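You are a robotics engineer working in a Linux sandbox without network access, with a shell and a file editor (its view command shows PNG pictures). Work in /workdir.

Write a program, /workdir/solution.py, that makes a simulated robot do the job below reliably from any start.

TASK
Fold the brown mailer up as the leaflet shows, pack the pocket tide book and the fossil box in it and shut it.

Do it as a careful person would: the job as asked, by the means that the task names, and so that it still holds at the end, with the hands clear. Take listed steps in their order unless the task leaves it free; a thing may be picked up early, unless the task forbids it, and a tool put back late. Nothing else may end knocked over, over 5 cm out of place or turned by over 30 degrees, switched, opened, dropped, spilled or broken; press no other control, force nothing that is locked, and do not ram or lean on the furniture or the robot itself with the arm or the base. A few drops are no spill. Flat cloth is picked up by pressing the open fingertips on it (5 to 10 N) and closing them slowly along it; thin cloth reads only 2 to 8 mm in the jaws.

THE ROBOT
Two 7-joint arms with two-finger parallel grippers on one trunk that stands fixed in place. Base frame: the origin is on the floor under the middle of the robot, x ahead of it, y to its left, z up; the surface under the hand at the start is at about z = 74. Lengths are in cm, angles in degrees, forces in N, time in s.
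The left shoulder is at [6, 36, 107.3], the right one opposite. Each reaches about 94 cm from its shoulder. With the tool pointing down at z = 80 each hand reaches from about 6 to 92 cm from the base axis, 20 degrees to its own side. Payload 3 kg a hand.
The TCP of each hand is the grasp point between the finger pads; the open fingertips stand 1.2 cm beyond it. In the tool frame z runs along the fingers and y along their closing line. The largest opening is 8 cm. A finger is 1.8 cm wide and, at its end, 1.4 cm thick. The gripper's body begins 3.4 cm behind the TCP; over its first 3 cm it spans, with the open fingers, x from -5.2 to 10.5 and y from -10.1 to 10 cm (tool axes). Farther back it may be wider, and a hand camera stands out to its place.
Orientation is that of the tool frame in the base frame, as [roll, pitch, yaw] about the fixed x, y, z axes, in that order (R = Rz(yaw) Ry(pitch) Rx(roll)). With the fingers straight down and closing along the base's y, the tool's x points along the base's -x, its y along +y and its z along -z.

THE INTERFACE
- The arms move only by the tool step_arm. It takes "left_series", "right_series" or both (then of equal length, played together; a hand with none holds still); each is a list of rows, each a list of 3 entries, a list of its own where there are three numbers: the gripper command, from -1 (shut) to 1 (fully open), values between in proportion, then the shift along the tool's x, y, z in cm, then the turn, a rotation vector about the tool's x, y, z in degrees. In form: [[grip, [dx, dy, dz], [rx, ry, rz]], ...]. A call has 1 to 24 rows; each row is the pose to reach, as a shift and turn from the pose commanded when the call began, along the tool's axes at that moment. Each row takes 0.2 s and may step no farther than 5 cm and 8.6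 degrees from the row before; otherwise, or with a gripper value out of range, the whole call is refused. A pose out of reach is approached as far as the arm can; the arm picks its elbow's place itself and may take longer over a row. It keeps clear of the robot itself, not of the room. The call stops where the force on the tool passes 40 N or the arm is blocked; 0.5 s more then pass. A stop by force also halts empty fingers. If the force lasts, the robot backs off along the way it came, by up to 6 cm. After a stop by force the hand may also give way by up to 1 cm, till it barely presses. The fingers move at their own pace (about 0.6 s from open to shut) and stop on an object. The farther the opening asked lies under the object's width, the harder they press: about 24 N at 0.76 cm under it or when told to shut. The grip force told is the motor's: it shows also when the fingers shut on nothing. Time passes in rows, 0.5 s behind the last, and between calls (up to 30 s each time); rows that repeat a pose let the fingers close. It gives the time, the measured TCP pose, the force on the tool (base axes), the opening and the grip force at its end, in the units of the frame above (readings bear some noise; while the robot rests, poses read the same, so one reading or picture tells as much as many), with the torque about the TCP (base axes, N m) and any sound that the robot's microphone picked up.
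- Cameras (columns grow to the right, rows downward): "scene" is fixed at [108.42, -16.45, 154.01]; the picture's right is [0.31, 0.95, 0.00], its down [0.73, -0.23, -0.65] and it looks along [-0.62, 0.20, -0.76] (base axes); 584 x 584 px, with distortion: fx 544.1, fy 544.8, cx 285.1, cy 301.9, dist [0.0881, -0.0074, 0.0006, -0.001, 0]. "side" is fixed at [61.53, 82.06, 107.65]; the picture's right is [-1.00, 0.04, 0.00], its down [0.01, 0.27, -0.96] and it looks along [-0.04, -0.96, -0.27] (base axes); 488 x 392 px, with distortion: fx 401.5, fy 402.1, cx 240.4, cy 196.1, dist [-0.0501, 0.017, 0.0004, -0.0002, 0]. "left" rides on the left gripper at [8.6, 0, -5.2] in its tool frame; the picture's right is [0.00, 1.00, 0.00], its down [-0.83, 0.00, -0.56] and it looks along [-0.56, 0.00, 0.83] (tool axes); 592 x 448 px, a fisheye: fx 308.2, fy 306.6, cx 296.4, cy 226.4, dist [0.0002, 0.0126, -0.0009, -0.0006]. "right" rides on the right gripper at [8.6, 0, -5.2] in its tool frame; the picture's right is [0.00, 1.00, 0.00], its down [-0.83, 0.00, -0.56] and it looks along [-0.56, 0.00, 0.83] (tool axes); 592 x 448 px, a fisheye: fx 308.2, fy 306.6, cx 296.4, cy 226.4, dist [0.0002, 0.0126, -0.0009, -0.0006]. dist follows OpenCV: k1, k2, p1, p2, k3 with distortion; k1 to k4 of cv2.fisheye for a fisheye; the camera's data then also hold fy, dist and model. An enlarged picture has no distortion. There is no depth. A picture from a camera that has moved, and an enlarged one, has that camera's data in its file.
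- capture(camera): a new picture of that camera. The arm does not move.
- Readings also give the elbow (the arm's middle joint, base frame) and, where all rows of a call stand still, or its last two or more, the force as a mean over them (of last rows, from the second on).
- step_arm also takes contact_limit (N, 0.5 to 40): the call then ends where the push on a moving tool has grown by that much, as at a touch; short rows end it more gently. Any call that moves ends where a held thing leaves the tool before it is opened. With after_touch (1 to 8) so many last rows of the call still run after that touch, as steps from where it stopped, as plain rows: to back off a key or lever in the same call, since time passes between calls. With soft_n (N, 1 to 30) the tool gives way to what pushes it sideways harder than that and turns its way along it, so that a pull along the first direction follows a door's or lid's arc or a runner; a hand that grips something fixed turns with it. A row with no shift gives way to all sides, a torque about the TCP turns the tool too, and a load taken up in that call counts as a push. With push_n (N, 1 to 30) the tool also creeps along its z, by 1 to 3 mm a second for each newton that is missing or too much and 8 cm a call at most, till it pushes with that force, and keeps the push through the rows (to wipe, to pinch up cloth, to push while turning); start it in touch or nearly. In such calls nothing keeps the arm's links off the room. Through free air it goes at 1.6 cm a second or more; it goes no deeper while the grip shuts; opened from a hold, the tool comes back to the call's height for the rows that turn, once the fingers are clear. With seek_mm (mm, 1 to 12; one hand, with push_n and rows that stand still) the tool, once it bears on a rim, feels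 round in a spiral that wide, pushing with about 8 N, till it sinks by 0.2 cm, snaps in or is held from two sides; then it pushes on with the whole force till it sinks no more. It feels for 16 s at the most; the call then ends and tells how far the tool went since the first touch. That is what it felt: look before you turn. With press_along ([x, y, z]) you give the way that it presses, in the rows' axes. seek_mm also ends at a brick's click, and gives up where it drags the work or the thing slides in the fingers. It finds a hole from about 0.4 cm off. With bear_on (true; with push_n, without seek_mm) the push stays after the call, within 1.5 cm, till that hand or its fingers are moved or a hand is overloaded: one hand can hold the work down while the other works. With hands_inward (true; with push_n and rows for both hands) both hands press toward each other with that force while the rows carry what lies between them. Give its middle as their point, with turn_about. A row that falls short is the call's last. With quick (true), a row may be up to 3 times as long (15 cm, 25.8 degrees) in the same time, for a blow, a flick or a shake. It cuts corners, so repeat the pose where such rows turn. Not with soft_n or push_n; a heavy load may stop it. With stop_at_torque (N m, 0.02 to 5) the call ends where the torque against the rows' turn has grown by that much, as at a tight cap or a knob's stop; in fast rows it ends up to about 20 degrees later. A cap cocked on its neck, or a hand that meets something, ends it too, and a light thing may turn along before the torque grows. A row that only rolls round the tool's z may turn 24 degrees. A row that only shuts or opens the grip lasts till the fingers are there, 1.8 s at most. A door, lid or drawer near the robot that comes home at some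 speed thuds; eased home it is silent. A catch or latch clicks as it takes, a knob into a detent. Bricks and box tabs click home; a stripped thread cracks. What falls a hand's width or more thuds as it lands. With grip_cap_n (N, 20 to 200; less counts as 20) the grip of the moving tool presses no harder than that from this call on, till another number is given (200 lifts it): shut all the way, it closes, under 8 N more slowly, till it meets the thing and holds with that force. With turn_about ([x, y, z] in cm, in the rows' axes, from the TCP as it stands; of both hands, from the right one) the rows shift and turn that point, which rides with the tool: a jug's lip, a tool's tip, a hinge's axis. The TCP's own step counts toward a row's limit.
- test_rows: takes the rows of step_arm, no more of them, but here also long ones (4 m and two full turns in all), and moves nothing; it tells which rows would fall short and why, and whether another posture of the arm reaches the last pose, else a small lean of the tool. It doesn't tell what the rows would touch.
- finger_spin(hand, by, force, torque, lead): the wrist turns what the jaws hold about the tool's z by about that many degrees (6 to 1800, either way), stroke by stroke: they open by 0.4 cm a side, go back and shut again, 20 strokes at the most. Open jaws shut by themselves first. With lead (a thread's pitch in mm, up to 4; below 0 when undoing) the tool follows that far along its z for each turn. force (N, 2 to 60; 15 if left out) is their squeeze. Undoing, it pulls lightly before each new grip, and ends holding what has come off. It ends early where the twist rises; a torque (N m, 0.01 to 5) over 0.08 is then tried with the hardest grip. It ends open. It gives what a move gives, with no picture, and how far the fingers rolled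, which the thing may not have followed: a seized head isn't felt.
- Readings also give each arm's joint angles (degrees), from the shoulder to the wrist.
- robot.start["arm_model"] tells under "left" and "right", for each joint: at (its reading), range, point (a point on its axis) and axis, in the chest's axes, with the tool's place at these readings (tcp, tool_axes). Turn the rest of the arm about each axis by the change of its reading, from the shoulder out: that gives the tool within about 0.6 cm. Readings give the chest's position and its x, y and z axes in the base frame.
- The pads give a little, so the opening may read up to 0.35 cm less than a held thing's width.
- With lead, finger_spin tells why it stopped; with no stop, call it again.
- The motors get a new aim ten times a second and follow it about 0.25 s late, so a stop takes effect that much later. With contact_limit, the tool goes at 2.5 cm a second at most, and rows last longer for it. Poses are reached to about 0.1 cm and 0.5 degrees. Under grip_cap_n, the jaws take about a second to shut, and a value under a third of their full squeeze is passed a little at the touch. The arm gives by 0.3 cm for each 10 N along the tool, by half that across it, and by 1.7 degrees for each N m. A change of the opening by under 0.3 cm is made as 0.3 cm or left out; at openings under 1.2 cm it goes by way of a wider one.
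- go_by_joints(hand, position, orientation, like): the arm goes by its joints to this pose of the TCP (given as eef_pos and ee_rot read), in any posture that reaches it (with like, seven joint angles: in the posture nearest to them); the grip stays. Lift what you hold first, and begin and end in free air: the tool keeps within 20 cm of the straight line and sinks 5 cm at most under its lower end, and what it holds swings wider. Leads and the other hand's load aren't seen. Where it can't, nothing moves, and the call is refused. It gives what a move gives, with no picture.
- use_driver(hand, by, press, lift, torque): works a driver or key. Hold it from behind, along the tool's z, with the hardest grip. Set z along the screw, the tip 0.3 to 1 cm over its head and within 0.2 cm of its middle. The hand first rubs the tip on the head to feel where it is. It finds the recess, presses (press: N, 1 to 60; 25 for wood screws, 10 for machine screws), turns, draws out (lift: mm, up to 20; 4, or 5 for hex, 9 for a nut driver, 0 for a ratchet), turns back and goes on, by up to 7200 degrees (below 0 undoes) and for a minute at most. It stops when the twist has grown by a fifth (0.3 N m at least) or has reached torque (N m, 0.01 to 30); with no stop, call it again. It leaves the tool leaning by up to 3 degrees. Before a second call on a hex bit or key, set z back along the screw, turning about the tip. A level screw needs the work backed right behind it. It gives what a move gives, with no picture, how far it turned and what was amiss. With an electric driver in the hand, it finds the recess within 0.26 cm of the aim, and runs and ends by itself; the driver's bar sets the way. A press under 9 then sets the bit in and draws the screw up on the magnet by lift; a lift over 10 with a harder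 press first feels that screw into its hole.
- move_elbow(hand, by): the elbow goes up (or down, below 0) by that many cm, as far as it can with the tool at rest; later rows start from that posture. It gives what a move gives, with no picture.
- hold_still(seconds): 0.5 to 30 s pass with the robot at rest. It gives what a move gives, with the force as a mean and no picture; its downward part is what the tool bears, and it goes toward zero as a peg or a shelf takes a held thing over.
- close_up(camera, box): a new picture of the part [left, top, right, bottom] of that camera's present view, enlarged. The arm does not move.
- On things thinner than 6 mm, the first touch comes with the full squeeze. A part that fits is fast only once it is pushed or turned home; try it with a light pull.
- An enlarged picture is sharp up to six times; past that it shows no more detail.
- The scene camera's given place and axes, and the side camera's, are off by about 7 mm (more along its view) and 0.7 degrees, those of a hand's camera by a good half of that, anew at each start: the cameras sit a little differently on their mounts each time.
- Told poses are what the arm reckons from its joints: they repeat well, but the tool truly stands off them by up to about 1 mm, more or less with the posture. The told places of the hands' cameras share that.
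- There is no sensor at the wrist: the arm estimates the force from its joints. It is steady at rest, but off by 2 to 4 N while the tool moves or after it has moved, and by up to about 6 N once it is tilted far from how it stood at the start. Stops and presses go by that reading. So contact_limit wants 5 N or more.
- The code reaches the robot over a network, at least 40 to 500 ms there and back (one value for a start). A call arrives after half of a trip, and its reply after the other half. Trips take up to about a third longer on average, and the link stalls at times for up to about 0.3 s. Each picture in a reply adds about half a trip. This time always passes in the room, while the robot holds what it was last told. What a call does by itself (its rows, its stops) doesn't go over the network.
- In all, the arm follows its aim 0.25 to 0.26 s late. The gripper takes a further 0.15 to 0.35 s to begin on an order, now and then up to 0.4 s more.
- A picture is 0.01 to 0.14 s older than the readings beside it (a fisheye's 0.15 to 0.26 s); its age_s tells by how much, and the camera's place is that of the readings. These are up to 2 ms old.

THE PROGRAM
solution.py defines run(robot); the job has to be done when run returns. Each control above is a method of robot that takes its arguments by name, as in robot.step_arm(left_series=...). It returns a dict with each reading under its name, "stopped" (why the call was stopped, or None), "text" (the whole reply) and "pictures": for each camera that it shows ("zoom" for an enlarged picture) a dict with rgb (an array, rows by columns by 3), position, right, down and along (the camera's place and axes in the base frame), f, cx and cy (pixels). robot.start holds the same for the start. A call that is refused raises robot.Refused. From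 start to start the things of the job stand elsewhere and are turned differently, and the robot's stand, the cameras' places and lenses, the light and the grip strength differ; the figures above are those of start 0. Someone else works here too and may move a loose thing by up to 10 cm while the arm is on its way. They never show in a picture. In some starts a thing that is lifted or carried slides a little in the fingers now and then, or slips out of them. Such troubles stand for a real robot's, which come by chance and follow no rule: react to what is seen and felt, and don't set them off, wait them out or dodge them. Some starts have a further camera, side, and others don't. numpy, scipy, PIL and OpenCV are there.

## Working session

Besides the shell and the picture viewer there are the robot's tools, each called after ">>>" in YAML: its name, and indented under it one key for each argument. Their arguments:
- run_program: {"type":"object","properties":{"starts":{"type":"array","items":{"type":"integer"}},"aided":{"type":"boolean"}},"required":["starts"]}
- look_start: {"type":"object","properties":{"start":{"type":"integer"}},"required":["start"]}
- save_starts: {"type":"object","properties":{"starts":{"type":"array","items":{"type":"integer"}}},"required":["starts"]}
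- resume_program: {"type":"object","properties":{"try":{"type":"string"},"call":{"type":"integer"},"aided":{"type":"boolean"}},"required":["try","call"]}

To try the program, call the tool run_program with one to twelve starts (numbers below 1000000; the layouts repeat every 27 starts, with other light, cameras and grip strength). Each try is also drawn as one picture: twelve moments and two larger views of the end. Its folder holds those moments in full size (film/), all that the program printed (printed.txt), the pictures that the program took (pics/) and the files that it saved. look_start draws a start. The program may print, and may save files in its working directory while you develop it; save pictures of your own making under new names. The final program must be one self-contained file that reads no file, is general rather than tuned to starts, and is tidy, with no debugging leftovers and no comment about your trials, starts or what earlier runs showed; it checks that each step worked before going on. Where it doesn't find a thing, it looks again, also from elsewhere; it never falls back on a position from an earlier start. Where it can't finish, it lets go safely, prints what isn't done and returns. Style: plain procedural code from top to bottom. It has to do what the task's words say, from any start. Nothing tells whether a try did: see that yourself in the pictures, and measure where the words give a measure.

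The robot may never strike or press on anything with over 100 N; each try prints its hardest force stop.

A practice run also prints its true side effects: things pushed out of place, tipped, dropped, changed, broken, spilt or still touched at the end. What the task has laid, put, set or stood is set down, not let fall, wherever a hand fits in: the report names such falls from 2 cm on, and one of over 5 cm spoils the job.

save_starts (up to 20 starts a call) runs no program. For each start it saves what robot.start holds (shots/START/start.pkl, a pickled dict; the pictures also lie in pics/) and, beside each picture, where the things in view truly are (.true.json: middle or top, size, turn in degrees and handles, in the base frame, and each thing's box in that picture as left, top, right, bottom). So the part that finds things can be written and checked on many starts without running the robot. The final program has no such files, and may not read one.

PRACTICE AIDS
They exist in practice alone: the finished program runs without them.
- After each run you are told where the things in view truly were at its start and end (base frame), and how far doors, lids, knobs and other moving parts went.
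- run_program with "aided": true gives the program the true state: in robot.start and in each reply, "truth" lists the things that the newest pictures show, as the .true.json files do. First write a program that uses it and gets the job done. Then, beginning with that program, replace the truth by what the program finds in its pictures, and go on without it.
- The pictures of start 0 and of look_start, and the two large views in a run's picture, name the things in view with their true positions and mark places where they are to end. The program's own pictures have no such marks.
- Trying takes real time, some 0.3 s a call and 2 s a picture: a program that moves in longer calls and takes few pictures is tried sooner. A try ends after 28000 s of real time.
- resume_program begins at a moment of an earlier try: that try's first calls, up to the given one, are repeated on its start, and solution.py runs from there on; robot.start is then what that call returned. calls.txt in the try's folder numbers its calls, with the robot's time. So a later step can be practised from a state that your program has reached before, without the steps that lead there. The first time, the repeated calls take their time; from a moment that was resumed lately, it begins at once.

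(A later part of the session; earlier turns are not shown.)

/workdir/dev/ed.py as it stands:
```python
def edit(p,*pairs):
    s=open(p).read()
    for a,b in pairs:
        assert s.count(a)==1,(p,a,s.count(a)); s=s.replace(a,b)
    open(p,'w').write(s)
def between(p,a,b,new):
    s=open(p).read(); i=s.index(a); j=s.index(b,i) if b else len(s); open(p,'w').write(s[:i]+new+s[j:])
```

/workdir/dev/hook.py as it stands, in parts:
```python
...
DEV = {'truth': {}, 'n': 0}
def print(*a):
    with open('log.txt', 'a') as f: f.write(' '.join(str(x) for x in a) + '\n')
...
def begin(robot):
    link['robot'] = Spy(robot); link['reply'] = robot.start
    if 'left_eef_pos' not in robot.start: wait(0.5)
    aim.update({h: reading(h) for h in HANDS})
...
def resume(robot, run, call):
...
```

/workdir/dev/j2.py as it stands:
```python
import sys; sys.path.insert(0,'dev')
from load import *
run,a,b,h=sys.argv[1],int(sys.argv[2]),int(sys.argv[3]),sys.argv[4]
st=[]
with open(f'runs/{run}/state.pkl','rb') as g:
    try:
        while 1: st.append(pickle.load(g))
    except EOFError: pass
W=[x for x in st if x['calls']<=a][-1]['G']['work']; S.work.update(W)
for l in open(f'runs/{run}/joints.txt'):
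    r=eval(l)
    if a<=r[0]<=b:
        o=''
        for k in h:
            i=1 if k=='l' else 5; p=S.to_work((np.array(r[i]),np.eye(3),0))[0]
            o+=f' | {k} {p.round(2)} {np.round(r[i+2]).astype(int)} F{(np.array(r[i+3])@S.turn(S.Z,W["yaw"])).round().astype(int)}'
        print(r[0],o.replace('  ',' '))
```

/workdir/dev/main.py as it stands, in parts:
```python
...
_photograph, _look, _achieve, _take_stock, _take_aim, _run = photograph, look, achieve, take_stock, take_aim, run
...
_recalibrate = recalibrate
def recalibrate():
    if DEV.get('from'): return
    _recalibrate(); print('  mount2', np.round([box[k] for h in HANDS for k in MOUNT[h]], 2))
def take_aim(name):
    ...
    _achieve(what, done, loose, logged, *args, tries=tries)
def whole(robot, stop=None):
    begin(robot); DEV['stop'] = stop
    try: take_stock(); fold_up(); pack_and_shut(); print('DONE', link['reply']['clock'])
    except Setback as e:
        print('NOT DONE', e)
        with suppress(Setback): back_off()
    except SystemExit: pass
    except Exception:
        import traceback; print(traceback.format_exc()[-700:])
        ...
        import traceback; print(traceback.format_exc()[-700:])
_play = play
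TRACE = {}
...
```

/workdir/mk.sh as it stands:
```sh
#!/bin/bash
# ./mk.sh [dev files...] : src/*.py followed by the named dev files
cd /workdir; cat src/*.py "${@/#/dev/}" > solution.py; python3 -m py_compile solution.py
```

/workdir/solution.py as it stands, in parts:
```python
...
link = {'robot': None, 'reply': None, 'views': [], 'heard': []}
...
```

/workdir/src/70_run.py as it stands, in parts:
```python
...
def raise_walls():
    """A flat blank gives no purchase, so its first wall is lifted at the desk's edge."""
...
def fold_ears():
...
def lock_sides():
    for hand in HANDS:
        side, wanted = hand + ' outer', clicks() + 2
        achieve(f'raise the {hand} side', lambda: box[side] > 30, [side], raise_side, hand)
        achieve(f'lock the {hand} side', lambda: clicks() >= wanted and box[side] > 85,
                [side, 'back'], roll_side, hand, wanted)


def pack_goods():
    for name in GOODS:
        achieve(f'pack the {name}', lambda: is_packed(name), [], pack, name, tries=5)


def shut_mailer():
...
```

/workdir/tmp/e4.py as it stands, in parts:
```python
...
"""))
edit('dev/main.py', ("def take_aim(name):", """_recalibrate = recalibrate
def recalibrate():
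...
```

```bash
cd /workdir && cat > tmp/e.py <<'E'
import sys; sys.path.insert(0,'dev')
from ed import *
between('dev/main.py','def whole','_play = play','''_attempt = attempt
def attempt(*a):
    if not DEV.get('from'): _attempt(*a)
def whole(robot, stop=None):
    begin(robot); DEV['stop'] = stop
    try: _run(link['robot']); print('DONE', link['reply']['clock'])
    except SystemExit: pass
    except Exception:
        import traceback; print(traceback.format_exc()[-700:])
def run(robot): whole(robot)
def cont(robot, run, call, first, stop=None):
    resume(robot, run, call); DEV.update({'from': first, 'stop': stop})
    try: raise_walls(); fold_ears(); lock_sides(); pack_goods(); shut_mailer(); print('DONE', link['reply']['clock'])
    except Setback as e:
        print('NOT DONE', e)
    except SystemExit: pass
    except Exception:
        import traceback; print(traceback.format_exc()[-700:])
''')
edit('dev/main.py',("    if DEV.get('from'): return\n    _recalibrate()","    _recalibrate()"))
E
python3 tmp/e.py; cat sm.py; ./mk.sh hook.py main.py; python3 -m pyflakes solution.py 2>/dev/null | head
```

```text
"""python3 sm.py n : condensed logs of the last n tries"""
import sys,glob,re,os
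for d in sorted(glob.glob('runs/*'),key=os.path.getmtime)[-int(sys.argv[1]):] if sys.argv[1].isdigit() and len(sys.argv[1])<3 else sorted(glob.glob(f'runs/{sys.argv[1]}*')):
    print('==',d); out=[]; seen=set(); worst=[0,0,0]; low=1
    for f in ('log.txt','printed.txt'):
        if not os.path.exists(f'{d}/{f}'): continue
        step=''
        for l in open(f'{d}/{f}'):
            l=l.rstrip()
            if l.startswith('  gbj') or l.startswith('  mount') or 'as much as was asked' in l or l.endswith('heard: click, click'): continue
            if l.startswith('>'):
                step=l; k=l.rsplit(' c',1)[0]
                if k in seen and 'slide' not in k: print('AGAIN',l); step=''
                seen.add(k); continue
            m=re.search(r'e\(([-\d.]+),([-\d.]+),([-\d.]+)\)',l)
            if l.startswith('  ['):
                e=[abs(float(x)) for x in m.groups()] if m else [0,0,0]; worst=[max(a,b) for a,b in zip(worst,e)]; low=min(low,float(l.split(' q')[-1].split()[0]))
                big=[int(x) for x in re.findall(r'\(([-+]\d+)\)',l)]
                if not('BAD' in l or 'cal]' in l or max(e[:2])>0.4 or e[2]>1.2 or max(map(abs,big+[0]))>5): continue
            if l.startswith('  aim'):
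                e=[abs(float(x)) for x in re.findall(r'-?[\d.]+',l.split('err')[1])]
                if max(e[:2])<0.35 and e[2]<2.5: continue
            if step: print(step); step=''
            print(l[:int(sys.argv[2]) if len(sys.argv)>2 else 170])
    if os.path.exists(f'{d}/log.txt'): print('  worst',worst,'lowest q',low,'slides',open(f'{d}/log.txt').read().count('> slide'))
```

>>> run_program:
  starts: [5,6,8,13]
  aided: true

```text
start 5: the program ran to its end; ended at 1126 s after 502 calls; force stops 0; side effects: none; picture: runs/073_start5/film.png
truly, at the start (base frame, cm): brown mailer middle [60.3, 12.8, 74.1], turned -74.0 degrees; pocket tide book middle [70.4, 36.7, 75.6], turned -157.0 degrees; brown mailer inside top [60.7, 12.9, 74.3], turned -74.0 degrees; fossil box middle [74.4, -21.6, 75.6], turned -47.0 degrees; brown mailer left inner wall middle [55.2, 30.4, 74.1], turned to 0.0 degrees (shut 90.0, open 0.0); brown mailer left wall top middle [56.1, 27.3, 74.1], turned to 0.0 degrees (shut 90.0, open 0.0); brown mailer left outer wall middle [57.0, 24.1, 74.1], turned to -0.0 degrees (shut 90.0, open 0.0); brown mailer left front ear middle [49.1, 21.0, 74.1], turned to -0.0 degrees (shut 90.0, open 0.0); brown mailer left back ear middle [65.4, 25.7, 74.1], turned to 0.0 degrees (shut 90.0, open 0.0); brown mailer right inner wall middle [65.4, -4.8, 74.1], turned to 0.0 degrees (shut 90.0, open 0.0); loan board middle [70.4, 36.7, 74.4], turned 119.0 degrees; loan board middle [74.4, -21.6, 74.4], turned -144.0 degrees; brown mailer right wall top middle [64.5, -1.7, 74.1], turned to 0.0 degrees (shut 90.0, open 0.0); brown mailer right front ear middle [55.2, -0.1, 74.1], turned to -0.0 degrees (shut 90.0, open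 0.0); brown mailer right outer wall middle [63.6, 1.5, 74.1], turned to -0.0 degrees (shut 90.0, open 0.0); brown mailer left lid wing middle [74.0, 27.1, 74.1], turned to 0.0 degrees (shut 90.0, open 0.0)
truly, at the end (base frame, cm): brown mailer middle [50.3, 0.0, 74.1], turned -93.0 degrees; pocket tide book middle [50.5, 2.4, 75.1], turned 177.0 degrees; brown mailer inside top [50.7, 0.0, 74.3], turned -93.0 degrees; fossil box middle [50.5, -2.9, 75.1], turned -3.0 degrees; brown mailer right wall top middle [49.9, -8.5, 80.1], turned to 80.2 degrees (shut 90.0, open 0.0); brown mailer left wall top middle [50.7, 8.5, 80.1], turned to 81.1 degrees (shut 90.0, open 0.0); brown mailer right front ear middle [46.7, -8.4, 77.0], turned to 89.5 degrees (shut 90.0, open 0.0); brown mailer left front ear middle [47.5, 8.6, 77.0], turned to 89.5 degrees (shut 90.0, open 0.0); brown mailer right outer wall middle [49.9, -8.9, 77.1], turned to 89.6 degrees (shut 90.0, open 0.0); brown mailer right lid wing middle [50.0, -7.7, 77.6], turned to 91.2 degrees (shut 90.0, open 0.0); brown mailer left outer wall middle [50.7, 8.8, 77.1], turned to 89.6 degrees (shut 90.0, open 0.0); brown mailer left lid wing middle [50.7, 7.6, 77.7], turned to 91.7 degrees (shut 90.0, open 0.0); brown mailer right inner wall middle [49.9, -8.1, 77.3], turned to 99.0 degrees (shut 90.0, open 0.0); brown mailer left inner wall middle [50.7, 8.1, 77.3], turned to 98.1 degrees (shut 90.0, open 0.0); brown mailer right back ear middle [53.0, -8.7, 76.9], turned to 89.5 degrees (shut 90.0, open 0.0); brown mailer left back ear middle [53.8, 8.3, 76.9], turned to 89.5 degrees (shut 90.0, open 0.0)
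truly, parts that move: brown mailer left inner wall turns from 90 (shut) to 0 (open) degrees: 0 at the start, 0 to 110.5 on the way, 98.1 at the end; brown mailer left wall top turns from 90 (shut) to 0 (open) degrees: 0 at the start, -0.4 to 98.6 on the way, 81.1 at the end; brown mailer left outer wall turns from 90 (shut) to 0 (open) degrees: -0 at the start, -0 to 90.5 on the way, 89.6 at the end; brown mailer left front ear turns from 90 (shut) to 0 (open) degrees: -0 at the start, -25.6 to 168.6 on the way, 89.5 at the end; brown mailer left back ear turns from 90 (shut) to 0 (open) degrees: 0 at the start, -27.8 to 166.3 on the way, 89.5 at the end; brown mailer right inner wall turns from 90 (shut) to 0 (open) degrees: 0 at the start, 0 to 107.9 on the way, 99 at the end; brown mailer right wall top turns from 90 (shut) to 0 (open) degrees: 0 at the start, -0.4 to 98.8 on the way, 80.2 at the end; brown mailer right front ear turns from 90 (shut) to 0 (open) degrees: -0 at the start, -25.6 to 171.3 on the way, 89.5 at the end

start 6: the program ran to its end; ended at 1021 s after 492 calls; force stops 0; side effects: none; picture: runs/073_start6/film.png
truly, at the start (base frame, cm): brown mailer middle [53.9, -6.5, 74.1], turned -73.0 degrees; pocket tide book middle [67.5, 23.3, 75.6], turned 110.0 degrees; brown mailer inside top [54.3, -6.4, 74.3], turned -73.0 degrees; fossil box middle [59.9, -39.3, 75.6], turned 126.0 degrees; brown mailer right inner wall middle [59.2, -24.0, 74.1], turned to 0.0 degrees (shut 90.0, open 0.0); brown mailer right wall top middle [58.3, -20.9, 74.1], turned to 0.0 degrees (shut 90.0, open 0.0); brown mailer right outer wall middle [57.3, -17.8, 74.1], turned to -0.0 degrees (shut 90.0, open 0.0); brown mailer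 right front ear middle [49.0, -19.5, 74.1], turned to -0.0 degrees (shut 90.0, open 0.0); loan board middle [59.9, -39.3, 74.4], turned 29.0 degrees; brown mailer right back ear middle [65.2, -14.5, 74.1], turned to 0.0 degrees (shut 90.0, open 0.0); brown mailer left inner wall middle [48.5, 11.0, 74.1], turned to 0.0 degrees (shut 90.0, open 0.0); brown mailer front wall middle [45.7, -9.0, 74.1], turned to 0.0 degrees (shut 90.0, open 0.0); brown mailer left wall top middle [49.5, 7.9, 74.1], turned to 0.0 degrees (shut 90.0, open 0.0); brown mailer left outer wall middle [50.4, 4.8, 74.1], turned to -0.0 degrees (shut 90.0, open 0.0); brown mailer left back ear middle [58.8, 6.5, 74.1], turned to 0.0 degrees (shut 90.0, open 0.0); brown mailer right lid wing middle [73.2, -10.9, 74.1], turned to 0.0 degrees (shut 90.0, open 0.0)
truly, at the end (base frame, cm): brown mailer middle [48.4, -2.3, 74.1], turned -100.0 degrees; pocket tide book middle [48.8, 0.6, 75.1], turned 170.0 degrees; brown mailer inside top [48.8, -2.4, 74.3], turned -100.0 degrees; fossil box middle [47.8, -5.3, 75.1], turned -10.0 degrees; brown mailer left wall top middle [49.8, 6.1, 80.1], turned to 81.2 degrees (shut 90.0, open 0.0); brown mailer right wall top middle [46.9, -10.7, 80.1], turned to 80.5 degrees (shut 90.0, open 0.0); brown mailer left front ear middle [46.7, 6.6, 77.0], turned to 89.5 degrees (shut 90.0, open 0.0); brown mailer right front ear middle [43.8, -10.2, 77.0], turned to 89.5 degrees (shut 90.0, open 0.0); brown mailer left outer wall middle [49.9, 6.4, 77.1], turned to 89.6 degrees (shut 90.0, open 0.0); brown mailer left lid wing middle [49.7, 5.2, 77.7], turned to 92.1 degrees (shut 90.0, open 0.0); brown mailer right outer wall middle [46.9, -11.1, 77.1], turned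 to 89.6 degrees (shut 90.0, open 0.0); brown mailer right lid wing middle [47.1, -9.8, 77.7], turned to 92.7 degrees (shut 90.0, open 0.0); brown mailer left inner wall middle [49.7, 5.7, 77.3], turned to 98.0 degrees (shut 90.0, open 0.0); brown mailer right inner wall middle [47.0, -10.4, 77.3], turned to 98.7 degrees (shut 90.0, open 0.0); brown mailer left back ear middle [52.9, 5.5, 76.9], turned to 89.5 degrees (shut 90.0, open 0.0); brown mailer right back ear middle [50.0, -11.3, 76.9], turned to 89.5 degrees (shut 90.0, open 0.0)
truly, parts that move: brown mailer right inner wall turns from 90 (shut) to 0 (open) degrees: 0 at the start, 0 to 110 on the way, 98.7 at the end; brown mailer right wall top turns from 90 (shut) to 0 (open) degrees: 0 at the start, -0.4 to 98.9 on the way, 80.5 at the end; brown mailer right outer wall turns from 90 (shut) to 0 (open) degrees: -0 at the start, -2 to 90.5 on the way, 89.6 at the end; brown mailer right front ear turns from 90 (shut) to 0 (open) degrees: -0 at the start, -27.8 to 172 on the way, 89.5 at the end; brown mailer right back ear turns from 90 (shut) to 0 (open) degrees: 0 at the start, -40.3 to 170 on the way, 89.5 at the end; brown mailer left inner wall turns from 90 (shut) to 0 (open) degrees: 0 at the start, 0 to 110 on the way, 98 at the end; brown mailer front wall turns from 90 (shut) to 0 (open) degrees: 0 at the start, 0 to 148.3 on the way, 89.4 at the end; brown mailer left wall top turns from 90 (shut) to 0 (open) degrees: 0 at the start, -0.4 to 98.8 on the way, 81.2 at the end

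start 8: the program ran to its end; ended at 1057 s after 494 calls; force stops 0; side effects: none; picture: runs/073_start8/film.png
truly, at the start (base frame, cm): brown mailer middle [48.7, 18.8, 74.1], turned -94.0 degrees; pocket tide book middle [62.6, 46.0, 75.6], turned -9.0 degrees; brown mailer inside top [49.1, 18.8, 74.3], turned -94.0 degrees; fossil box middle [64.3, -10.2, 75.6], turned -139.0 degrees; loan board middle [64.3, -10.2, 74.4], turned 124.0 degrees; brown mailer right lid wing middle [65.0, 7.8, 74.1], turned to 0.0 degrees (shut 90.0, open 0.0); brown mailer right back ear middle [56.3, 7.3, 74.1], turned to 0.0 degrees (shut 90.0, open 0.0); brown mailer right inner wall middle [47.3, 0.6, 74.1], turned to 0.0 degrees (shut 90.0, open 0.0); brown mailer right wall top middle [47.6, 3.8, 74.1], turned to 0.0 degrees (shut 90.0, open 0.0); brown mailer right outer wall middle [47.8, 7.1, 74.1], turned to -0.0 degrees (shut 90.0, open 0.0); brown mailer lid middle [65.7, 17.6, 74.1], turned to -0.0 degrees (shut 90.0, open 0.0); brown mailer back wall middle [57.3, 18.2, 74.1], turned to -0.0 degrees (shut 90.0, open 0.0); brown mailer left inner wall middle [50.0, 37.1, 74.1], turned to 0.0 degrees (shut 90.0, open 0.0); brown mailer tuck flap middle [73.7, 17.0, 74.1], turned to -0.0 degrees (shut 90.0, open 0.0); brown mailer left wall top middle [49.7, 33.9, 74.1], turned to 0.0 degrees (shut 90.0, open 0.0); brown mailer right front ear middle [39.4, 8.5, 74.1], turned to -0.0 degrees (shut 90.0, open 0.0)
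truly, at the end (base frame, cm): brown mailer middle [47.9, 9.9, 74.1], turned -95.0 degrees; pocket tide book middle [48.3, 12.3, 75.1], turned -5.0 degrees; brown mailer inside top [48.3, 9.9, 74.3], turned -95.0 degrees; fossil box middle [47.7, 6.9, 75.1], turned 174.0 degrees; brown mailer right wall top middle [47.1, 1.5, 80.1], turned to 80.1 degrees (shut 90.0, open 0.0); brown mailer left wall top middle [48.7, 18.4, 80.1], turned to 81.5 degrees (shut 90.0, open 0.0); brown mailer right front ear middle [43.9, 1.8, 77.0], turned to 89.5 degrees (shut 90.0, open 0.0); brown mailer left front ear middle [45.6, 18.7, 77.0], turned to 89.5 degrees (shut 90.0, open 0.0); brown mailer right outer wall middle [47.1, 1.1, 77.1], turned to 89.6 degrees (shut 90.0, open 0.0); brown mailer right lid wing middle [47.3, 2.4, 77.7], turned to 92.1 degrees (shut 90.0, open 0.0); brown mailer left outer wall middle [48.8, 18.8, 77.1], turned to 89.6 degrees (shut 90.0, open 0.0); brown mailer right inner wall middle [47.2, 1.8, 77.3], turned to 99.1 degrees (shut 90.0, open 0.0); brown mailer left lid wing middle [48.7, 17.5, 77.7], turned to 91.7 degrees (shut 90.0, open 0.0); brown mailer left inner wall middle [48.7, 18.0, 77.3], turned to 97.8 degrees (shut 90.0, open 0.0); brown mailer right back ear middle [50.2, 1.2, 76.9], turned to 89.5 degrees (shut 90.0, open 0.0); brown mailer left back ear middle [51.8, 18.1, 76.9], turned to 89.5 degrees (shut 90.0, open 0.0)
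truly, parts that move: brown mailer right lid wing turns from 90 (shut) to 0 (open) degrees: 0 at the start, 0 to 166.7 on the way, 92.1 at the end; brown mailer right back ear turns from 90 (shut) to 0 (open) degrees: 0 at the start, -42.2 to 170.4 on the way, 89.5 at the end; brown mailer right inner wall turns from 90 (shut) to 0 (open) degrees: 0 at the start, 0 to 109.6 on the way, 99.1 at the end; brown mailer right wall top turns from 90 (shut) to 0 (open) degrees: 0 at the start, -0.4 to 98.7 on the way, 80.1 at the end; brown mailer right outer wall turns from 90 (shut) to 0 (open) degrees: -0 at the start, -2.4 to 90.5 on the way, 89.6 at the end; brown mailer lid turns from 90 (shut) to 0 (open) degrees: -0 at the start, -1.4 to 91.5 on the way, 91.5 at the end; brown mailer back wall turns from 90 (shut) to 0 (open) degrees: -0 at the start, -0 to 151.6 on the way, 91.3 at the end; brown mailer left inner wall turns from 90 (shut) to 0 (open) degrees: 0 at the start, 0 to 110 on the way, 97.8 at the end

start 13: the program ran to its end; ended at 1102 s after 482 calls; force stops 0; side effects: none; picture: runs/073_start13/film.png
truly, at the start (base frame, cm): brown mailer middle [51.2, 9.9, 74.1], turned -117.0 degrees; pocket tide book middle [61.9, 39.3, 75.6], turned 119.0 degrees; brown mailer inside top [51.5, 9.7, 74.3], turned -117.0 degrees; fossil box middle [52.1, -31.4, 75.6], turned -112.0 degrees; brown mailer left inner wall middle [59.5, 26.2, 74.1], turned to 0.0 degrees (shut 90.0, open 0.0); brown mailer left wall top middle [58.0, 23.3, 74.1], turned to 0.0 degrees (shut 90.0, open 0.0); brown mailer left front ear middle [48.6, 23.5, 74.1], turned to -0.0 degrees (shut 90.0, open 0.0); brown mailer left outer wall middle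 [56.5, 20.4, 74.1], turned to -0.0 degrees (shut 90.0, open 0.0); loan board middle [61.9, 39.3, 74.4], turned 35.0 degrees; brown mailer right inner wall middle [42.9, -6.5, 74.1], turned to 0.0 degrees (shut 90.0, open 0.0); brown mailer right wall top middle [44.4, -3.6, 74.1], turned to 0.0 degrees (shut 90.0, open 0.0); brown mailer right back ear middle [53.8, -3.8, 74.1], turned to 0.0 degrees (shut 90.0, open 0.0); brown mailer right outer wall middle [45.9, -0.7, 74.1], turned to -0.0 degrees (shut 90.0, open 0.0); brown mailer left back ear middle [63.7, 15.8, 74.1], turned to 0.0 degrees (shut 90.0, open 0.0); brown mailer front wall middle [43.5, 13.7, 74.1], turned to 0.0 degrees (shut 90.0, open 0.0); brown mailer right lid wing middle [62.0, -6.7, 74.1], turned to 0.0 degrees (shut 90.0, open 0.0)
truly, at the end (base frame, cm): brown mailer middle [48.5, 0.6, 74.1], turned -87.0 degrees; pocket tide book middle [48.4, 3.2, 75.1], turned -178.0 degrees; brown mailer inside top [48.9, 0.6, 74.3], turned -87.0 degrees; fossil box middle [48.6, -2.3, 75.1], turned -178.0 degrees; brown mailer right wall top middle [48.8, -7.9, 80.1], turned to 81.0 degrees (shut 90.0, open 0.0); brown mailer left wall top middle [48.1, 9.1, 80.1], turned to 81.7 degrees (shut 90.0, open 0.0); brown mailer right front ear middle [45.7, -8.0, 77.0], turned to 89.5 degrees (shut 90.0, open 0.0); brown mailer left front ear middle [44.9, 9.0, 77.0], turned to 89.5 degrees (shut 90.0, open 0.0); brown mailer right outer wall middle [48.9, -8.2, 77.1], turned to 89.6 degrees (shut 90.0, open 0.0); brown mailer right lid wing middle [48.9, -7.0, 77.7], turned to 92.1 degrees (shut 90.0, open 0.0); brown mailer left outer wall middle [48.1, 9.5, 77.1], turned to 89.6 degrees (shut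 90.0, open 0.0); brown mailer right inner wall middle [48.8, -7.5, 77.3], turned to 98.2 degrees (shut 90.0, open 0.0); brown mailer left lid wing middle [48.2, 8.2, 77.7], turned to 92.7 degrees (shut 90.0, open 0.0); brown mailer left inner wall middle [48.1, 8.8, 77.2], turned to 97.5 degrees (shut 90.0, open 0.0); brown mailer right back ear middle [51.9, -7.7, 76.9], turned to 89.5 degrees (shut 90.0, open 0.0); brown mailer left back ear middle [51.2, 9.3, 76.9], turned to 89.5 degrees (shut 90.0, open 0.0)
truly, parts that move: brown mailer left inner wall turns from 90 (shut) to 0 (open) degrees: 0 at the start, 0 to 109.9 on the way, 97.5 at the end; brown mailer left wall top turns from 90 (shut) to 0 (open) degrees: 0 at the start, -0.4 to 98.2 on the way, 81.7 at the end; brown mailer left front ear turns from 90 (shut) to 0 (open) degrees: -0 at the start, -27.8 to 172 on the way, 89.5 at the end; brown mailer left outer wall turns from 90 (shut) to 0 (open) degrees: -0 at the start, -0 to 90.5 on the way, 89.6 at the end; brown mailer right inner wall turns from 90 (shut) to 0 (open) degrees: 0 at the start, 0 to 109.7 on the way, 98.2 at the end; brown mailer right wall top turns from 90 (shut) to 0 (open) degrees: 0 at the start, -0.5 to 98.9 on the way, 81 at the end; brown mailer right back ear turns from 90 (shut) to 0 (open) degrees: 0 at the start, -48.2 to 169.6 on the way, 89.5 at the end; brown mailer right outer wall turns from 90 (shut) to 0 (open) degrees: -0 at the start, -2.3 to 90.5 on the way, 89.6 at the end
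```

```bash
cd /workdir; python3 sm.py 073 170; cp -r src tmp/src_073
```

```text
== runs/073_start13
  [0 t30 cal] (51.2,9.9,-117) e(-0.09,-0.06,0.0)  q0.94
> fold the right wing c397 t=906
Trying to fold the right wing: the mailer has been moved.
AGAIN > fold the right wing c430 t=969
> shut the lid c465 t=1053
  !! c472 stopped in row 18 (right hand): the held thing left the tool; the commanded pose is now the measured one
  !! c473 stopped in row 4 (right hand): the held thing left the tool; the commanded pose is now the measured one
The mailer is folded, packed and shut.
DONE 1101.0
  worst [0.26, 0.17, 0.7] lowest q 0.64 slides 2
== runs/073_start5
  [0 t31 cal] (60.3,12.8,-74) e(0.00,-0.08,-0.1)  q0.88
> set the back wall upright c137 t=293
  [14 t331 l] (51.7,0.5,-93) e(0.02,-0.04,-0.1) b=88(+1) RbE=-13(-10) q0.80 BAD
  [15 t332 ll] (51.7,0.5,-93) e(0.09,0.01,0.0) RbE=-13(-10) q0.81 BAD
> fold the left back ear in c155 t=340
  [16 t366 ll] (51.7,0.5,-93) e(0.06,-0.02,0.2) b=71(-1) LbE=91(-1) RbE=-13(-10) q0.83 BAD
> fold the left front ear in c167 t=373
  [17 t412 ll] (51.7,0.5,-93) e(0.07,0.05,0.0) f=80(+2) LfE=92(-2) RbE=-13(-10) q0.85 BAD
> pack the tide book c334 t=765
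  !! c344 stopped in row 11 (left hand): the held thing left the tool; the commanded pose is now the measured one
Trying to pack the tide book: stopped in row 11 (left hand): the held thing left the tool; the commanded pose is now the measured one.
AGAIN > pack the tide book c363 t=814
> shut the lid c487 t=1078
The mailer is folded, packed and shut.
DONE 1125.0
  worst [0.22, 0.17, 0.8] lowest q 0.68 slides 3
== runs/073_start6
  [0 t27 cal] (53.9,-6.5,-73) e(0.02,0.02,-0.2)  q0.97
> fold the left wing c387 t=788
Trying to fold the left wing: the mailer has been moved.
AGAIN > fold the left wing c415 t=834
> shut the lid c477 t=976
The mailer is folded, packed and shut.
DONE 1020.2
  worst [0.13, 0.16, 0.7] lowest q 0.66 slides 3
== runs/073_start8
  [0 t31 cal] (48.7,18.8,-94) e(0.16,-0.01,-0.2)  q0.82
> slide the blank over the desk's edge c22 t=39
  !! c28 left hand out of reach, approached as far as the arm can: row 3 (row 3: joint 5, 6 at its end (1 is at the shoulder); short by 3.7 cm and 8.0 degrees)
> raise the front wall c47 t=85
  !! c54 left hand out of reach, approached as far as the arm can: row 2 (row 2: joint 3 at its end (1 is at the shoulder); short by 0.4 cm and 2.0 degrees)
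Trying to raise the front wall: a pose is out of reach.
  !! c56 left hand out of reach, approached as far as the arm can: row 1 (row 1: joint 3 at its end (1 is at the shoulder); short by 0.6 cm and 0.0 degrees)
  !! c58 left hand out of reach, approached as far as the arm can: row 4 (row 4: the arm would meet the robot's body; short by 0.9 cm and 0.0 degrees)
> start the back crease c119 t=198
  !! c133 left hand out of reach, approached as far as the arm can: row 4 (row 4: joint 5, 6 at its end (1 is at the shoulder); short by 3.1 cm and 0.0 degrees)
> lock the right side c342 t=732
  !! c348 stopped in row 3 (right hand): the held thing left the tool; the commanded pose is now the measured one
> pack the fossil box c385 t=816
  [42 t834 l] (48.9,10.0,-97) e(0.25,-0.01,3.4)  q0.78
> shut the lid c479 t=1010
The mailer is folded, packed and shut.
DONE 1055.5
  worst [0.25, 0.28, 3.4] lowest q 0.64 slides 4
```

```bash
cd /workdir && grep -A9 '> fold the right wing c397' runs/073_start13/log.txt | cut -c1-170; echo; grep -B3 -A9 '> fold the left wing c387' runs/073_start6/log.txt | cut -c1-170; echo; grep -A16 '> pack the tide book c334' runs/073_start5/log.txt | cut -c1-170; python3 dev/j2.py 073_start5 335 347 l
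```

```text
> fold the right wing c397 t=906
  gbj c402 r dt4.6 [ 16. -64. 122.] [  0. -38. 139.] [ 21. -25.   3. 156.  21.  44. -78.] [ 0.01 -0.02  0.  ]
  [47 t922 r] (49.6,0.7,-88) e(-0.18,0.11,0.3)  q0.92
Trying to fold the right wing: the mailer has been moved.
  gbj c409 l dt5.0 [  1.  41. 139.] [ 12.  62. 126.] [-94.  60. 113. 153. -48.  60. -31.] [ 0.01 -0.01 -0.02]
  gbj c423 r dt5.6 [  2. -37. 140.] [ 14. -61. 126.] [-89.  59. 111. 149. -48.  60. -35.] [ 0.01 -0.04  0.01]
  [48 t936 lrlrlrlrr] (49.6,0.7,-88) e(-0.09,0.02,0.1) RW=0(+0) q0.85
> fold the right wing c430 t=969
  gbj c431 r dt6.7 [ 14. -61. 127.] [  2. -37. 140.] [ 21. -21.   0. 152.  20.  46. -85.] [-0.    0.06  0.01]
  [49 t979 r] (49.6,0.7,-88) e(-0.13,0.11,0.3)  q0.92

  !! c371 stopped in row 19 (right hand): the force on the tool changed by as much as was asked; the commanded pose now lies on the row's line, as far along as the tool g
  [43 t775 lr] (49.9,0.6,-93) e(-0.00,-0.06,-0.5)  q0.85
  [44 t776 lrlr] (49.9,0.6,-93) e(0.02,-0.05,-0.5) LW=0(+0) RW=0(+0) q0.85
> fold the left wing c387 t=788
  gbj c388 l dt5.9 [ 13.  61. 127.] [  3.  38. 140.] [ 23. -21.  -5. 151.  18.  46. -87.] [ 0.03 -0.03  0.03]
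  [45 t798 l] (49.3,-2.5,-100) e(0.02,-0.08,0.3)  q0.91
Trying to fold the left wing: the mailer has been moved.
  gbj c408 l dt4.2 [  6.  36. 140.] [ 17.  60. 126.] [-82.  57. 107. 143. -47.  62. -43.] [ 0.04 -0.07  0.01]
  [46 t807 lrlrlrlrl] (49.3,-2.5,-100) e(0.03,0.01,0.3) LW=0(-0) q0.80
> fold the left wing c415 t=834
  gbj c416 l dt6.9 [ 17.  60. 127.] [  6.  36. 140.] [ 21. -16.  -0. 146.  20.  48. -92.] [ 0.   -0.01  0.01]
  [47 t844 l] (49.3,-2.5,-100) e(0.04,-0.06,0.4)  q0.90
  [48 t852 l] (49.4,-2.4,-100) e(-0.02,-0.11,0.3)  q0.73

> pack the tide book c334 t=765
  aim tide book [70.2 36.9 22.1  0.8] err [-0.23  0.19] -0.9
  !! c344 stopped in row 11 (left hand): the held thing left the tool; the commanded pose is now the measured one
Trying to pack the tide book: stopped in row 11 (left hand): the held thing left the tool; the commanded pose is now the measured one.
  [37 t793 lrlrlrlr] (51.3,0.5,-93) e(0.01,-0.02,0.1)  q0.80
> pack the tide book c363 t=814
  aim tide book [53.5 27.1  0.   0. ] err [-0.   0.3] 0.0
  [39 t845 r] (51.3,0.5,-93) e(0.04,-0.01,0.3)  q0.93
  [40 t850 r] (51.3,0.5,-93) e(0.13,-0.02,-0.2)  q0.68
  [41 t864 lr] (51.3,0.5,-93) e(0.08,-0.00,-0.1)  q0.90
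> pack the fossil box c391 t=866
  aim fossil box [ 74.2 -21.6 -46.1   0.8] err [-0.24 -0.04] 0.9
  [43 t886 l] (51.3,0.5,-93) e(0.05,0.04,-0.2)  q0.89
  [44 t891 l] (51.3,0.5,-93) e(0.10,0.03,0.4)  q0.71
  !! c407 stopped in row 19 (right hand): the force on the tool changed by as much as was asked; the commanded pose now lies on the row's line, as far along as the tool g
  gbj c410 r dt4.0 [  0. -30. 139.] [ 14. -61. 127.] [-89.  57. 111. 149. -48.  58. -30.] [0.05 0.03 0.  ]
  [45 t909 lr] (51.3,0.5,-93) e(0.12,-0.02,-0.1)  q0.88
335  | l [-36.32 16.36 15.07] [-49 45 56 105 -44 56 27] F[1 0 1]
338  | l [-37.39 17.  15. ] [-46 43 51 103 -40 55 46] F[-1 -2 1]
341  | l [-37.15 16.96  5.04] [-40 52 44 102 -48 48 50] F[-2 0 -1]
342  | l [-37.18 16.93  2.48] [-39 55 42 100 -50 46 50] F[0 0 2]
343  | l [-37.18 16.92  2.46] [-39 55 42 101 -50 46 50] F[0 0 1]
344  | l [-24.92 -2.06  5.58] [-48 34 53 140 -58 32 51] F[ 0 -1 -1]
345  | l [-24.9  -2.05  5.59] [-48 34 53 140 -58 32 51] F[-1 -1 -2]
346  | l [-24.95 -2.06 12.58] [-63 26 71 143 -44 36 41] F[-3 -1 -1]
347  | l [-19.29 -7.06 27.22] [-88 58 108 146 -48 61 -38] F[-2 1 -1]
```

```bash
cd /workdir && sed -n 1,40p runs/073_start8/log.txt | cut -c1-175; python3 dev/j2.py 073_start8 22 29 l;  python3 dev/j2.py 073_start8 48 60 l
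```

```text
  gbj c15 l dt4.3 [  6.  36. 140.] [ 17.  60. 127.] [-84.  55. 105. 142. -47.  59. -37.] [-0.01 -0.02 -0.02]
  gbj c16 r dt4.6 [  7. -38. 140.] [ 17. -60. 127.] [-84.  55. 105. 142. -47.  59. -36.] [-0.03  0.03 -0.01]
  gbj c21 l dt1.2 [  1.  65. 121.] [  1.  66. 119.] [-113.   73.  110.  148.  -51.   78.  -59.] [ 0.06 -0.01  0.  ]
  gbj c22 r dt1.0 [ 23. -47. 133.] [ 23. -47. 133.] [-56.  40. 102. 138. -43.  46. -12.] [ 0.06  0.04 -0.01]
  [0 t31 cal] (48.7,18.8,-94) e(0.16,-0.01,-0.2)  q0.82
  mount [-0.05  0.   -0.34  0.3   0.06 -0.14  0.43  0.25  0.71 -0.3  -0.02 -0.16] goal [ 40.   7. -88.] [ 49.   9. -86.] {'tide book': array([62., 44.]), 'fossil box': array([
> slide the blank over the desk's edge c22 t=39
  !! c28 left hand out of reach, approached as far as the arm can: row 3 (row 3: joint 5, 6 at its end (1 is at the shoulder); short by 3.7 cm and 8.0 degrees)
  gbj c29 l dt6.0 [ 15.  33. 139.] [  6.  65. 123.] [-105.   67.  114.  155.  -49.   67.  -40.] [-0.01  0.04  0.05]
  gbj c30 r dt1.3 [ 18. -50. 134.] [ 18. -55. 131.] [-79.  46. 110. 146. -40.  50. -30.] [ 0.04  0.02 -0.04]
  [1 t67 lr] (42.0,8.7,-85) e(-0.01,0.10,-0.6)  q0.99
> slide the blank over the desk's edge c36 t=69
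  [2 t83 lr] (40.2,7.0,-87) e(0.12,0.16,-0.5)  q0.99
> raise the front wall c47 t=85
  [3 t89 l] (40.2,7.0,-87) e(0.15,0.04,-0.6)  q0.99
  !! c54 left hand out of reach, approached as far as the arm can: row 2 (row 2: joint 3 at its end (1 is at the shoulder); short by 0.4 cm and 2.0 degrees)
Trying to raise the front wall: a pose is out of reach.
  !! c56 left hand out of reach, approached as far as the arm can: row 1 (row 1: joint 3 at its end (1 is at the shoulder); short by 0.6 cm and 0.0 degrees)
  !! c58 left hand out of reach, approached as far as the arm can: row 4 (row 4: the arm would meet the robot's body; short by 0.9 cm and 0.0 degrees)
  gbj c59 l dt1.8 [  4.  53. 135.] [  7.  66. 121.] [-103.   70.  114.  155.  -52.   68.  -36.] [-0.06  0.03 -0.01]
  [4 t119 lrlrlrlr] (40.3,7.2,-88) e(0.10,0.10,0.2) f=48(+1) q0.94
> slide the blank back c78 t=139
  [5 t156 lr] (46.9,8.7,-86) e(-0.05,0.08,-0.0)  q0.99
> slide the blank back c89 t=159
  [6 t172 lr] (48.8,9.0,-86) e(-0.09,0.02,-0.0)  q1.00
  mount2 [-0.03 -0.07 -0.61  0.43  0.07 -0.24  0.23  0.2   0.61 -0.25 -0.25 -0.11]
  [7 t196 lr] (48.8,9.0,-86) e(-0.02,-0.01,0.0)  q1.00
> start the back crease c119 t=198
  gbj c120 l dt5.7 [  7.  67. 116.] [ -3.  37. 139.] [  7. -31.   1. 160.  20.  50. -91.] [ 0.   -0.01 -0.02]
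  [8 t206 l] (48.8,9.0,-86) e(0.03,-0.02,-0.1)  q1.00
  !! c133 left hand out of reach, approached as far as the arm can: row 4 (row 4: joint 5, 6 at its end (1 is at the shoulder); short by 3.1 cm and 0.0 degrees)
  gbj c134 l dt5.5 [ 18.  29. 137.] [  5.  66. 121.] [-106.   70.  114.  156.  -51.   69.  -36.] [-0.    0.03  0.03]
  [9 t242 lr] (49.8,9.2,-88) e(0.14,0.05,0.4) f=48(-1) q1.00
> raise the back wall c137 t=243
  [10 t248 l] (49.8,9.2,-88) e(0.15,0.02,0.3)  q0.99
  gbj c148 r dt3.9 [  3. -30. 139.] [ 20. -56. 129.] [-73.  51. 106. 143. -46.  54. -27.] [-0.01  0.04 -0.01]
  [11 t279 lr] (49.8,9.2,-88) e(0.15,0.07,0.4)  q0.91
> set the front wall upright c151 t=280
  [12 t283 l] (49.8,9.2,-88) e(0.15,-0.02,0.3) lid=1(-4) q0.93
  [13 t289 l] (49.9,9.2,-88) e(0.08,0.00,0.4) lid=1(-4) q0.91
23  | l [-18.57 -2.81 10.39] [-98 63 81 148 -78 56 -29] F[1 1 0]
24  | l [-18.54 -2.79  1.62] [-88 67 65 143 -91 49 -25] F[ 0 -1 5]
25  | l [-13.02 -7.91  1.62] [ -89  66  65 152 -100  49  -7] F[-3 1 8]
26  | l [ -5.89 -12.75  1.63] [ -83  67  64 159 -107  51  8] F[-4 2 7]
27  | l [ -5.87 -12.79 10.34] [ 43  14 -39 146 -138 -25  79] F[ 0 0 -1]
28  | l [ -5.84 -12.81 17.79] [ 62  2 -51 142 -164 -33 110] F[0 1 0]
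48  | l [-19.28  1.75 27.13] [-104  66 114 155 -49  66 -38] F[1 1 0]
51  | l [-19.26  1.73 27.14] [-104  66 114 155 -49  66 -38] F[1 1 1]
52  | l [-2.83 -7.22 0.82] [-64 -51 124 161 -24 -25 11] F[0 2 1]
53  | l [-2.88 -3.86 6.26] [-126 -15 157 157 -50  -6  -4] F[ 1 -3 -3]
54  | l [-3.01 -3.56 6.33] [-134 -15 165 157 -49  -6  -7] F[ 0 -2 -1]
55  | l [-2.98 -3.61 6.34] [-134 -14 165 157 -49  -6  -7] F[0 0 0]
56  | l [-3.24 -3.74 7.01] [-132 -12 165 160 -36  -5 -18] F[ 1 -1 -2]
57  | l [-3.82 -4.81 13.14] [-111  4 146 165 -26  7 -26] F[ 1 1 -2]
58  | l [-16.  -4.77 17.73] [-119  39 125 174 -58  31 -27] F[-1 1 0]
60  | l [-19.2  1.65 27.13] [-103  70 114 155 -52  68 -36] F[0 1 0]
```

```bash
cd /workdir && grep -B8 '> fold the right wing c397' runs/073_start13/log.txt | cut -c1-170; python3 dev/j2.py 073_start13 390 404 lr; echo;  python3 dev/j2.py 073_start6 378 390 lr; sed -n 386,392p runs/073_start6/calls.txt | cut -c1-200; grep -h -A2 '> fold the .* wing' runs/07[23]_start*/log.txt | grep gbj | cut -c1-100
```

```text
  [42 t832 lr] (48.7,1.6,-94) e(-0.13,0.01,0.4)  q0.86
  [43 t833 lrlr] (48.7,1.6,-94) e(-0.11,0.03,0.4) LW=-1(+1) RW=0(+0) q0.84
> fold the left wing c375 t=849
  gbj c376 l dt7.3 [ 14.  64. 122.] [  2.  38. 140.] [ 19. -23.  -2. 153.  19.  48. -89.] [-0.02 -0.   -0.07]
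  [44 t860 l] (48.7,1.6,-94) e(-0.10,-0.15,0.3)  q0.88
  [45 t868 l] (48.7,1.4,-93) e(-0.13,-0.17,-0.4)  q0.78
  gbj c391 l dt5.6 [  2.  37. 140.] [ 13.  62. 125.] [-92.  60. 111. 150. -48.  62. -38.] [-0.02  0.07 -0.01]
  [46 t899 ll] (48.7,1.4,-94) e(-0.14,0.01,0.6) LW=93(-2) q0.80
> fold the right wing c397 t=906
390  | l [-18.91 -6.65 27.23] [ 16 -23  2 153 21 48 -90] F[0 2 0] | r [ 8.68 -4.  5.1 ] [-25 40 57 138 -94 40 111] F[-1 0 10]
394  | l [-8.61 -1.92 27.23] [-63 40 102 132 -43 65 -30] F[0 0 1] | r [ 8.66 -4.  5.08] [-25 40 57 138 -94 40 111] F[-4 -4 9]
397  | l [-18.81 -6.6  27.17] [-92 60 111 150 -48 62 -38] F[1 0 0] | r [ 8.68 -4.  5.08] [-25 40 57 138 -94 40 112] F[-1 -3 9]
398  | l [-18.85 -6.59 27.15] [-92 60 111 150 -48 62 -38] F[1 1 0] | r [ 8.81 -3.98 5.12] [-25 40 57 138 -94 40 111] F[-3 -2 2]
399  | l [-18.84 -6.59 27.15] [-92 60 111 150 -48 62 -38] F[1 1 0] | r [ 8.82 -3.98 5.12] [-25 40 57 138 -94 40 111] F[-3 -2 2]
400  | l [-18.84 -6.59 27.16] [-92 60 111 150 -48 62 -38] F[2 0 0] | r [ 8.84 -5.86 10.81] [-34 31 69 144 -83 38 106] F[-2 -1 0]
401  | l [-18.84 -6.59 27.16] [-92 60 111 150 -48 62 -38] F[ 2 -1 1] | r [19.65 -6.48 27.19] [-86 68 111 152 -56 66 -21] F[-3 -2 -1]
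403  | l [-11.13 -7.24 12.12] [-80 -9 111 159 -24  2 55] F[ 0 -1 1] | r [19.58 -6.49 27.16] [ 21 -25  3 156 21 45 -78] F[-2 0 0]

380  | l [-9.09 -1.98 27.22] [-60 37 99 130 -41 64 -32] F[0 2 1] | r [19.23 -6.93 27.2 ] [-88 64 111 151 -54 63 -24] F[-3 2 4]
383  | l [-19.26 -7.03 27.14] [-91 57 110 149 -46 60 -40] F[-1 1 3] | r [19.26 -6.9 27.2 ] [-88 64 111 151 -54 63 -24] F[1 0 2]
384  | l [-19.31 -6.99 27.16] [-91 57 110 148 -46 60 -40] F[0 0 2] | r [ 9.  -1.88 27.05] [-56 44 99 129 -48 69 -18] F[0 1 2]
387  | l [-19.3  -6.99 27.2 ] [-91 57 110 148 -46 60 -40] F[0 1 1] | r [19.32 -6.96 27.2 ] [-88 64 111 151 -53 63 -24] F[0 2 3]
389  | l [-19.3  -6.95 27.18] [ 23 -21 -5 151 18 46 -87] F[0 2 0] | r [11.41 -7.3 12.15] [-41 18 71 149 -75 28 100] F[0 1 2]
386 785.7 s capture
387 787.5 s step_arm
388 793.4 s go_by_joints
389 797.6 s step_arm
390 798.8 s hold_still
391 798.9 s capture
392 800.9 s step_arm
  gbj c398 l dt6.1 [ 15.  63. 123.] [  2.  37. 140.] [ 19. -21.  -0. 152.  20.  47. -87.] [-0.02 -0.
  gbj c424 r dt5.2 [ 15. -63. 124.] [  1. -38. 140.] [ 21. -24.   1. 155.  20.  45. -80.] [ 0.05 -0.
  gbj c376 l dt6.2 [ 15.  62. 124.] [  4.  38. 140.] [ 22. -20.  -4. 150.  18.  47. -89.] [-0.02 -0.
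  gbj c402 r dt4.4 [ 14. -63. 124.] [  0. -38. 139.] [ 20. -25.   2. 156.  21.  45. -78.] [0.08 0.  
  gbj c424 l dt6.4 [ 16.  63. 124.] [  4.  37. 140.] [ 18. -18.  -1. 149.  20.  47. -87.] [ 0.01 -0.
  gbj c450 r dt4.4 [  3. -35. 140.] [ 15. -60. 127.] [-87.  56. 109. 148. -48.  58. -32.] [ 0.08 -0.
  gbj c451 r dt4.4 [ 15. -60. 127.] [  3. -37. 140.] [ 20. -19.   1. 150.  21.  45. -82.] [-0.04  0.
  gbj c376 l dt6.3 [ 14.  64. 122.] [  1.  38. 140.] [ 18. -23.  -1. 153.  19.  48. -89.] [ 0.05 -0.
  gbj c402 r dt4.5 [ 17. -63. 121.] [  1. -38. 140.] [ 21. -24.   4. 155.  21.  45. -78.] [0.01 0.01
  gbj c376 l dt7.3 [ 14.  64. 122.] [  2.  38. 140.] [ 19. -23.  -2. 153.  19.  48. -89.] [-0.02 -0.
  gbj c402 r dt4.6 [ 16. -64. 122.] [  0. -38. 139.] [ 21. -25.   3. 156.  21.  44. -78.] [ 0.01 -0.
  gbj c431 r dt6.7 [ 14. -61. 127.] [  2. -37. 140.] [ 21. -21.   0. 152.  20.  46. -85.] [-0.    0.
  gbj c425 l dt5.9 [ 14.  61. 127.] [  4.  37. 140.] [ 21. -18.  -4. 149.  18.  47. -88.] [0.01 0.04
  gbj c451 r dt5.1 [  2. -37. 140.] [ 14. -61. 127.] [-89.  57. 111. 150. -48.  58. -29.] [ 0.01 -0.
  gbj c452 r dt4.8 [ 14. -61. 127.] [  2. -37. 140.] [ 20. -21.   2. 152.  21.  44. -80.] [ 0.   -0.
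  gbj c388 l dt5.9 [ 13.  61. 127.] [  3.  38. 140.] [ 23. -21.  -5. 151.  18.  46. -87.] [ 0.03 -0.
  gbj c416 l dt6.9 [ 17.  60. 127.] [  6.  36. 140.] [ 21. -16.  -0. 146.  20.  48. -92.] [ 0.   -0.
  gbj c442 r dt5.8 [ 12. -65. 121.] [ -4. -38. 139.] [ 15. -32.   7. 161.  23.  45. -75.] [-0.01  0.
  gbj c418 l dt6.3 [  7.  65. 122.] [  1.  40. 139.] [ 18. -24. -14. 153.  12.  52. -99.] [ 0.01  0.
  gbj c444 r dt4.1 [  3. -36. 140.] [ 19. -55. 130.] [-76.  48. 111. 148. -46.  50. -14.] [0.02 0.  
  gbj c445 r dt4.2 [ 19. -55. 130.] [  3. -36. 140.] [ 24. -19.  12. 151.  24.  40. -65.] [-0.03 -0.
```

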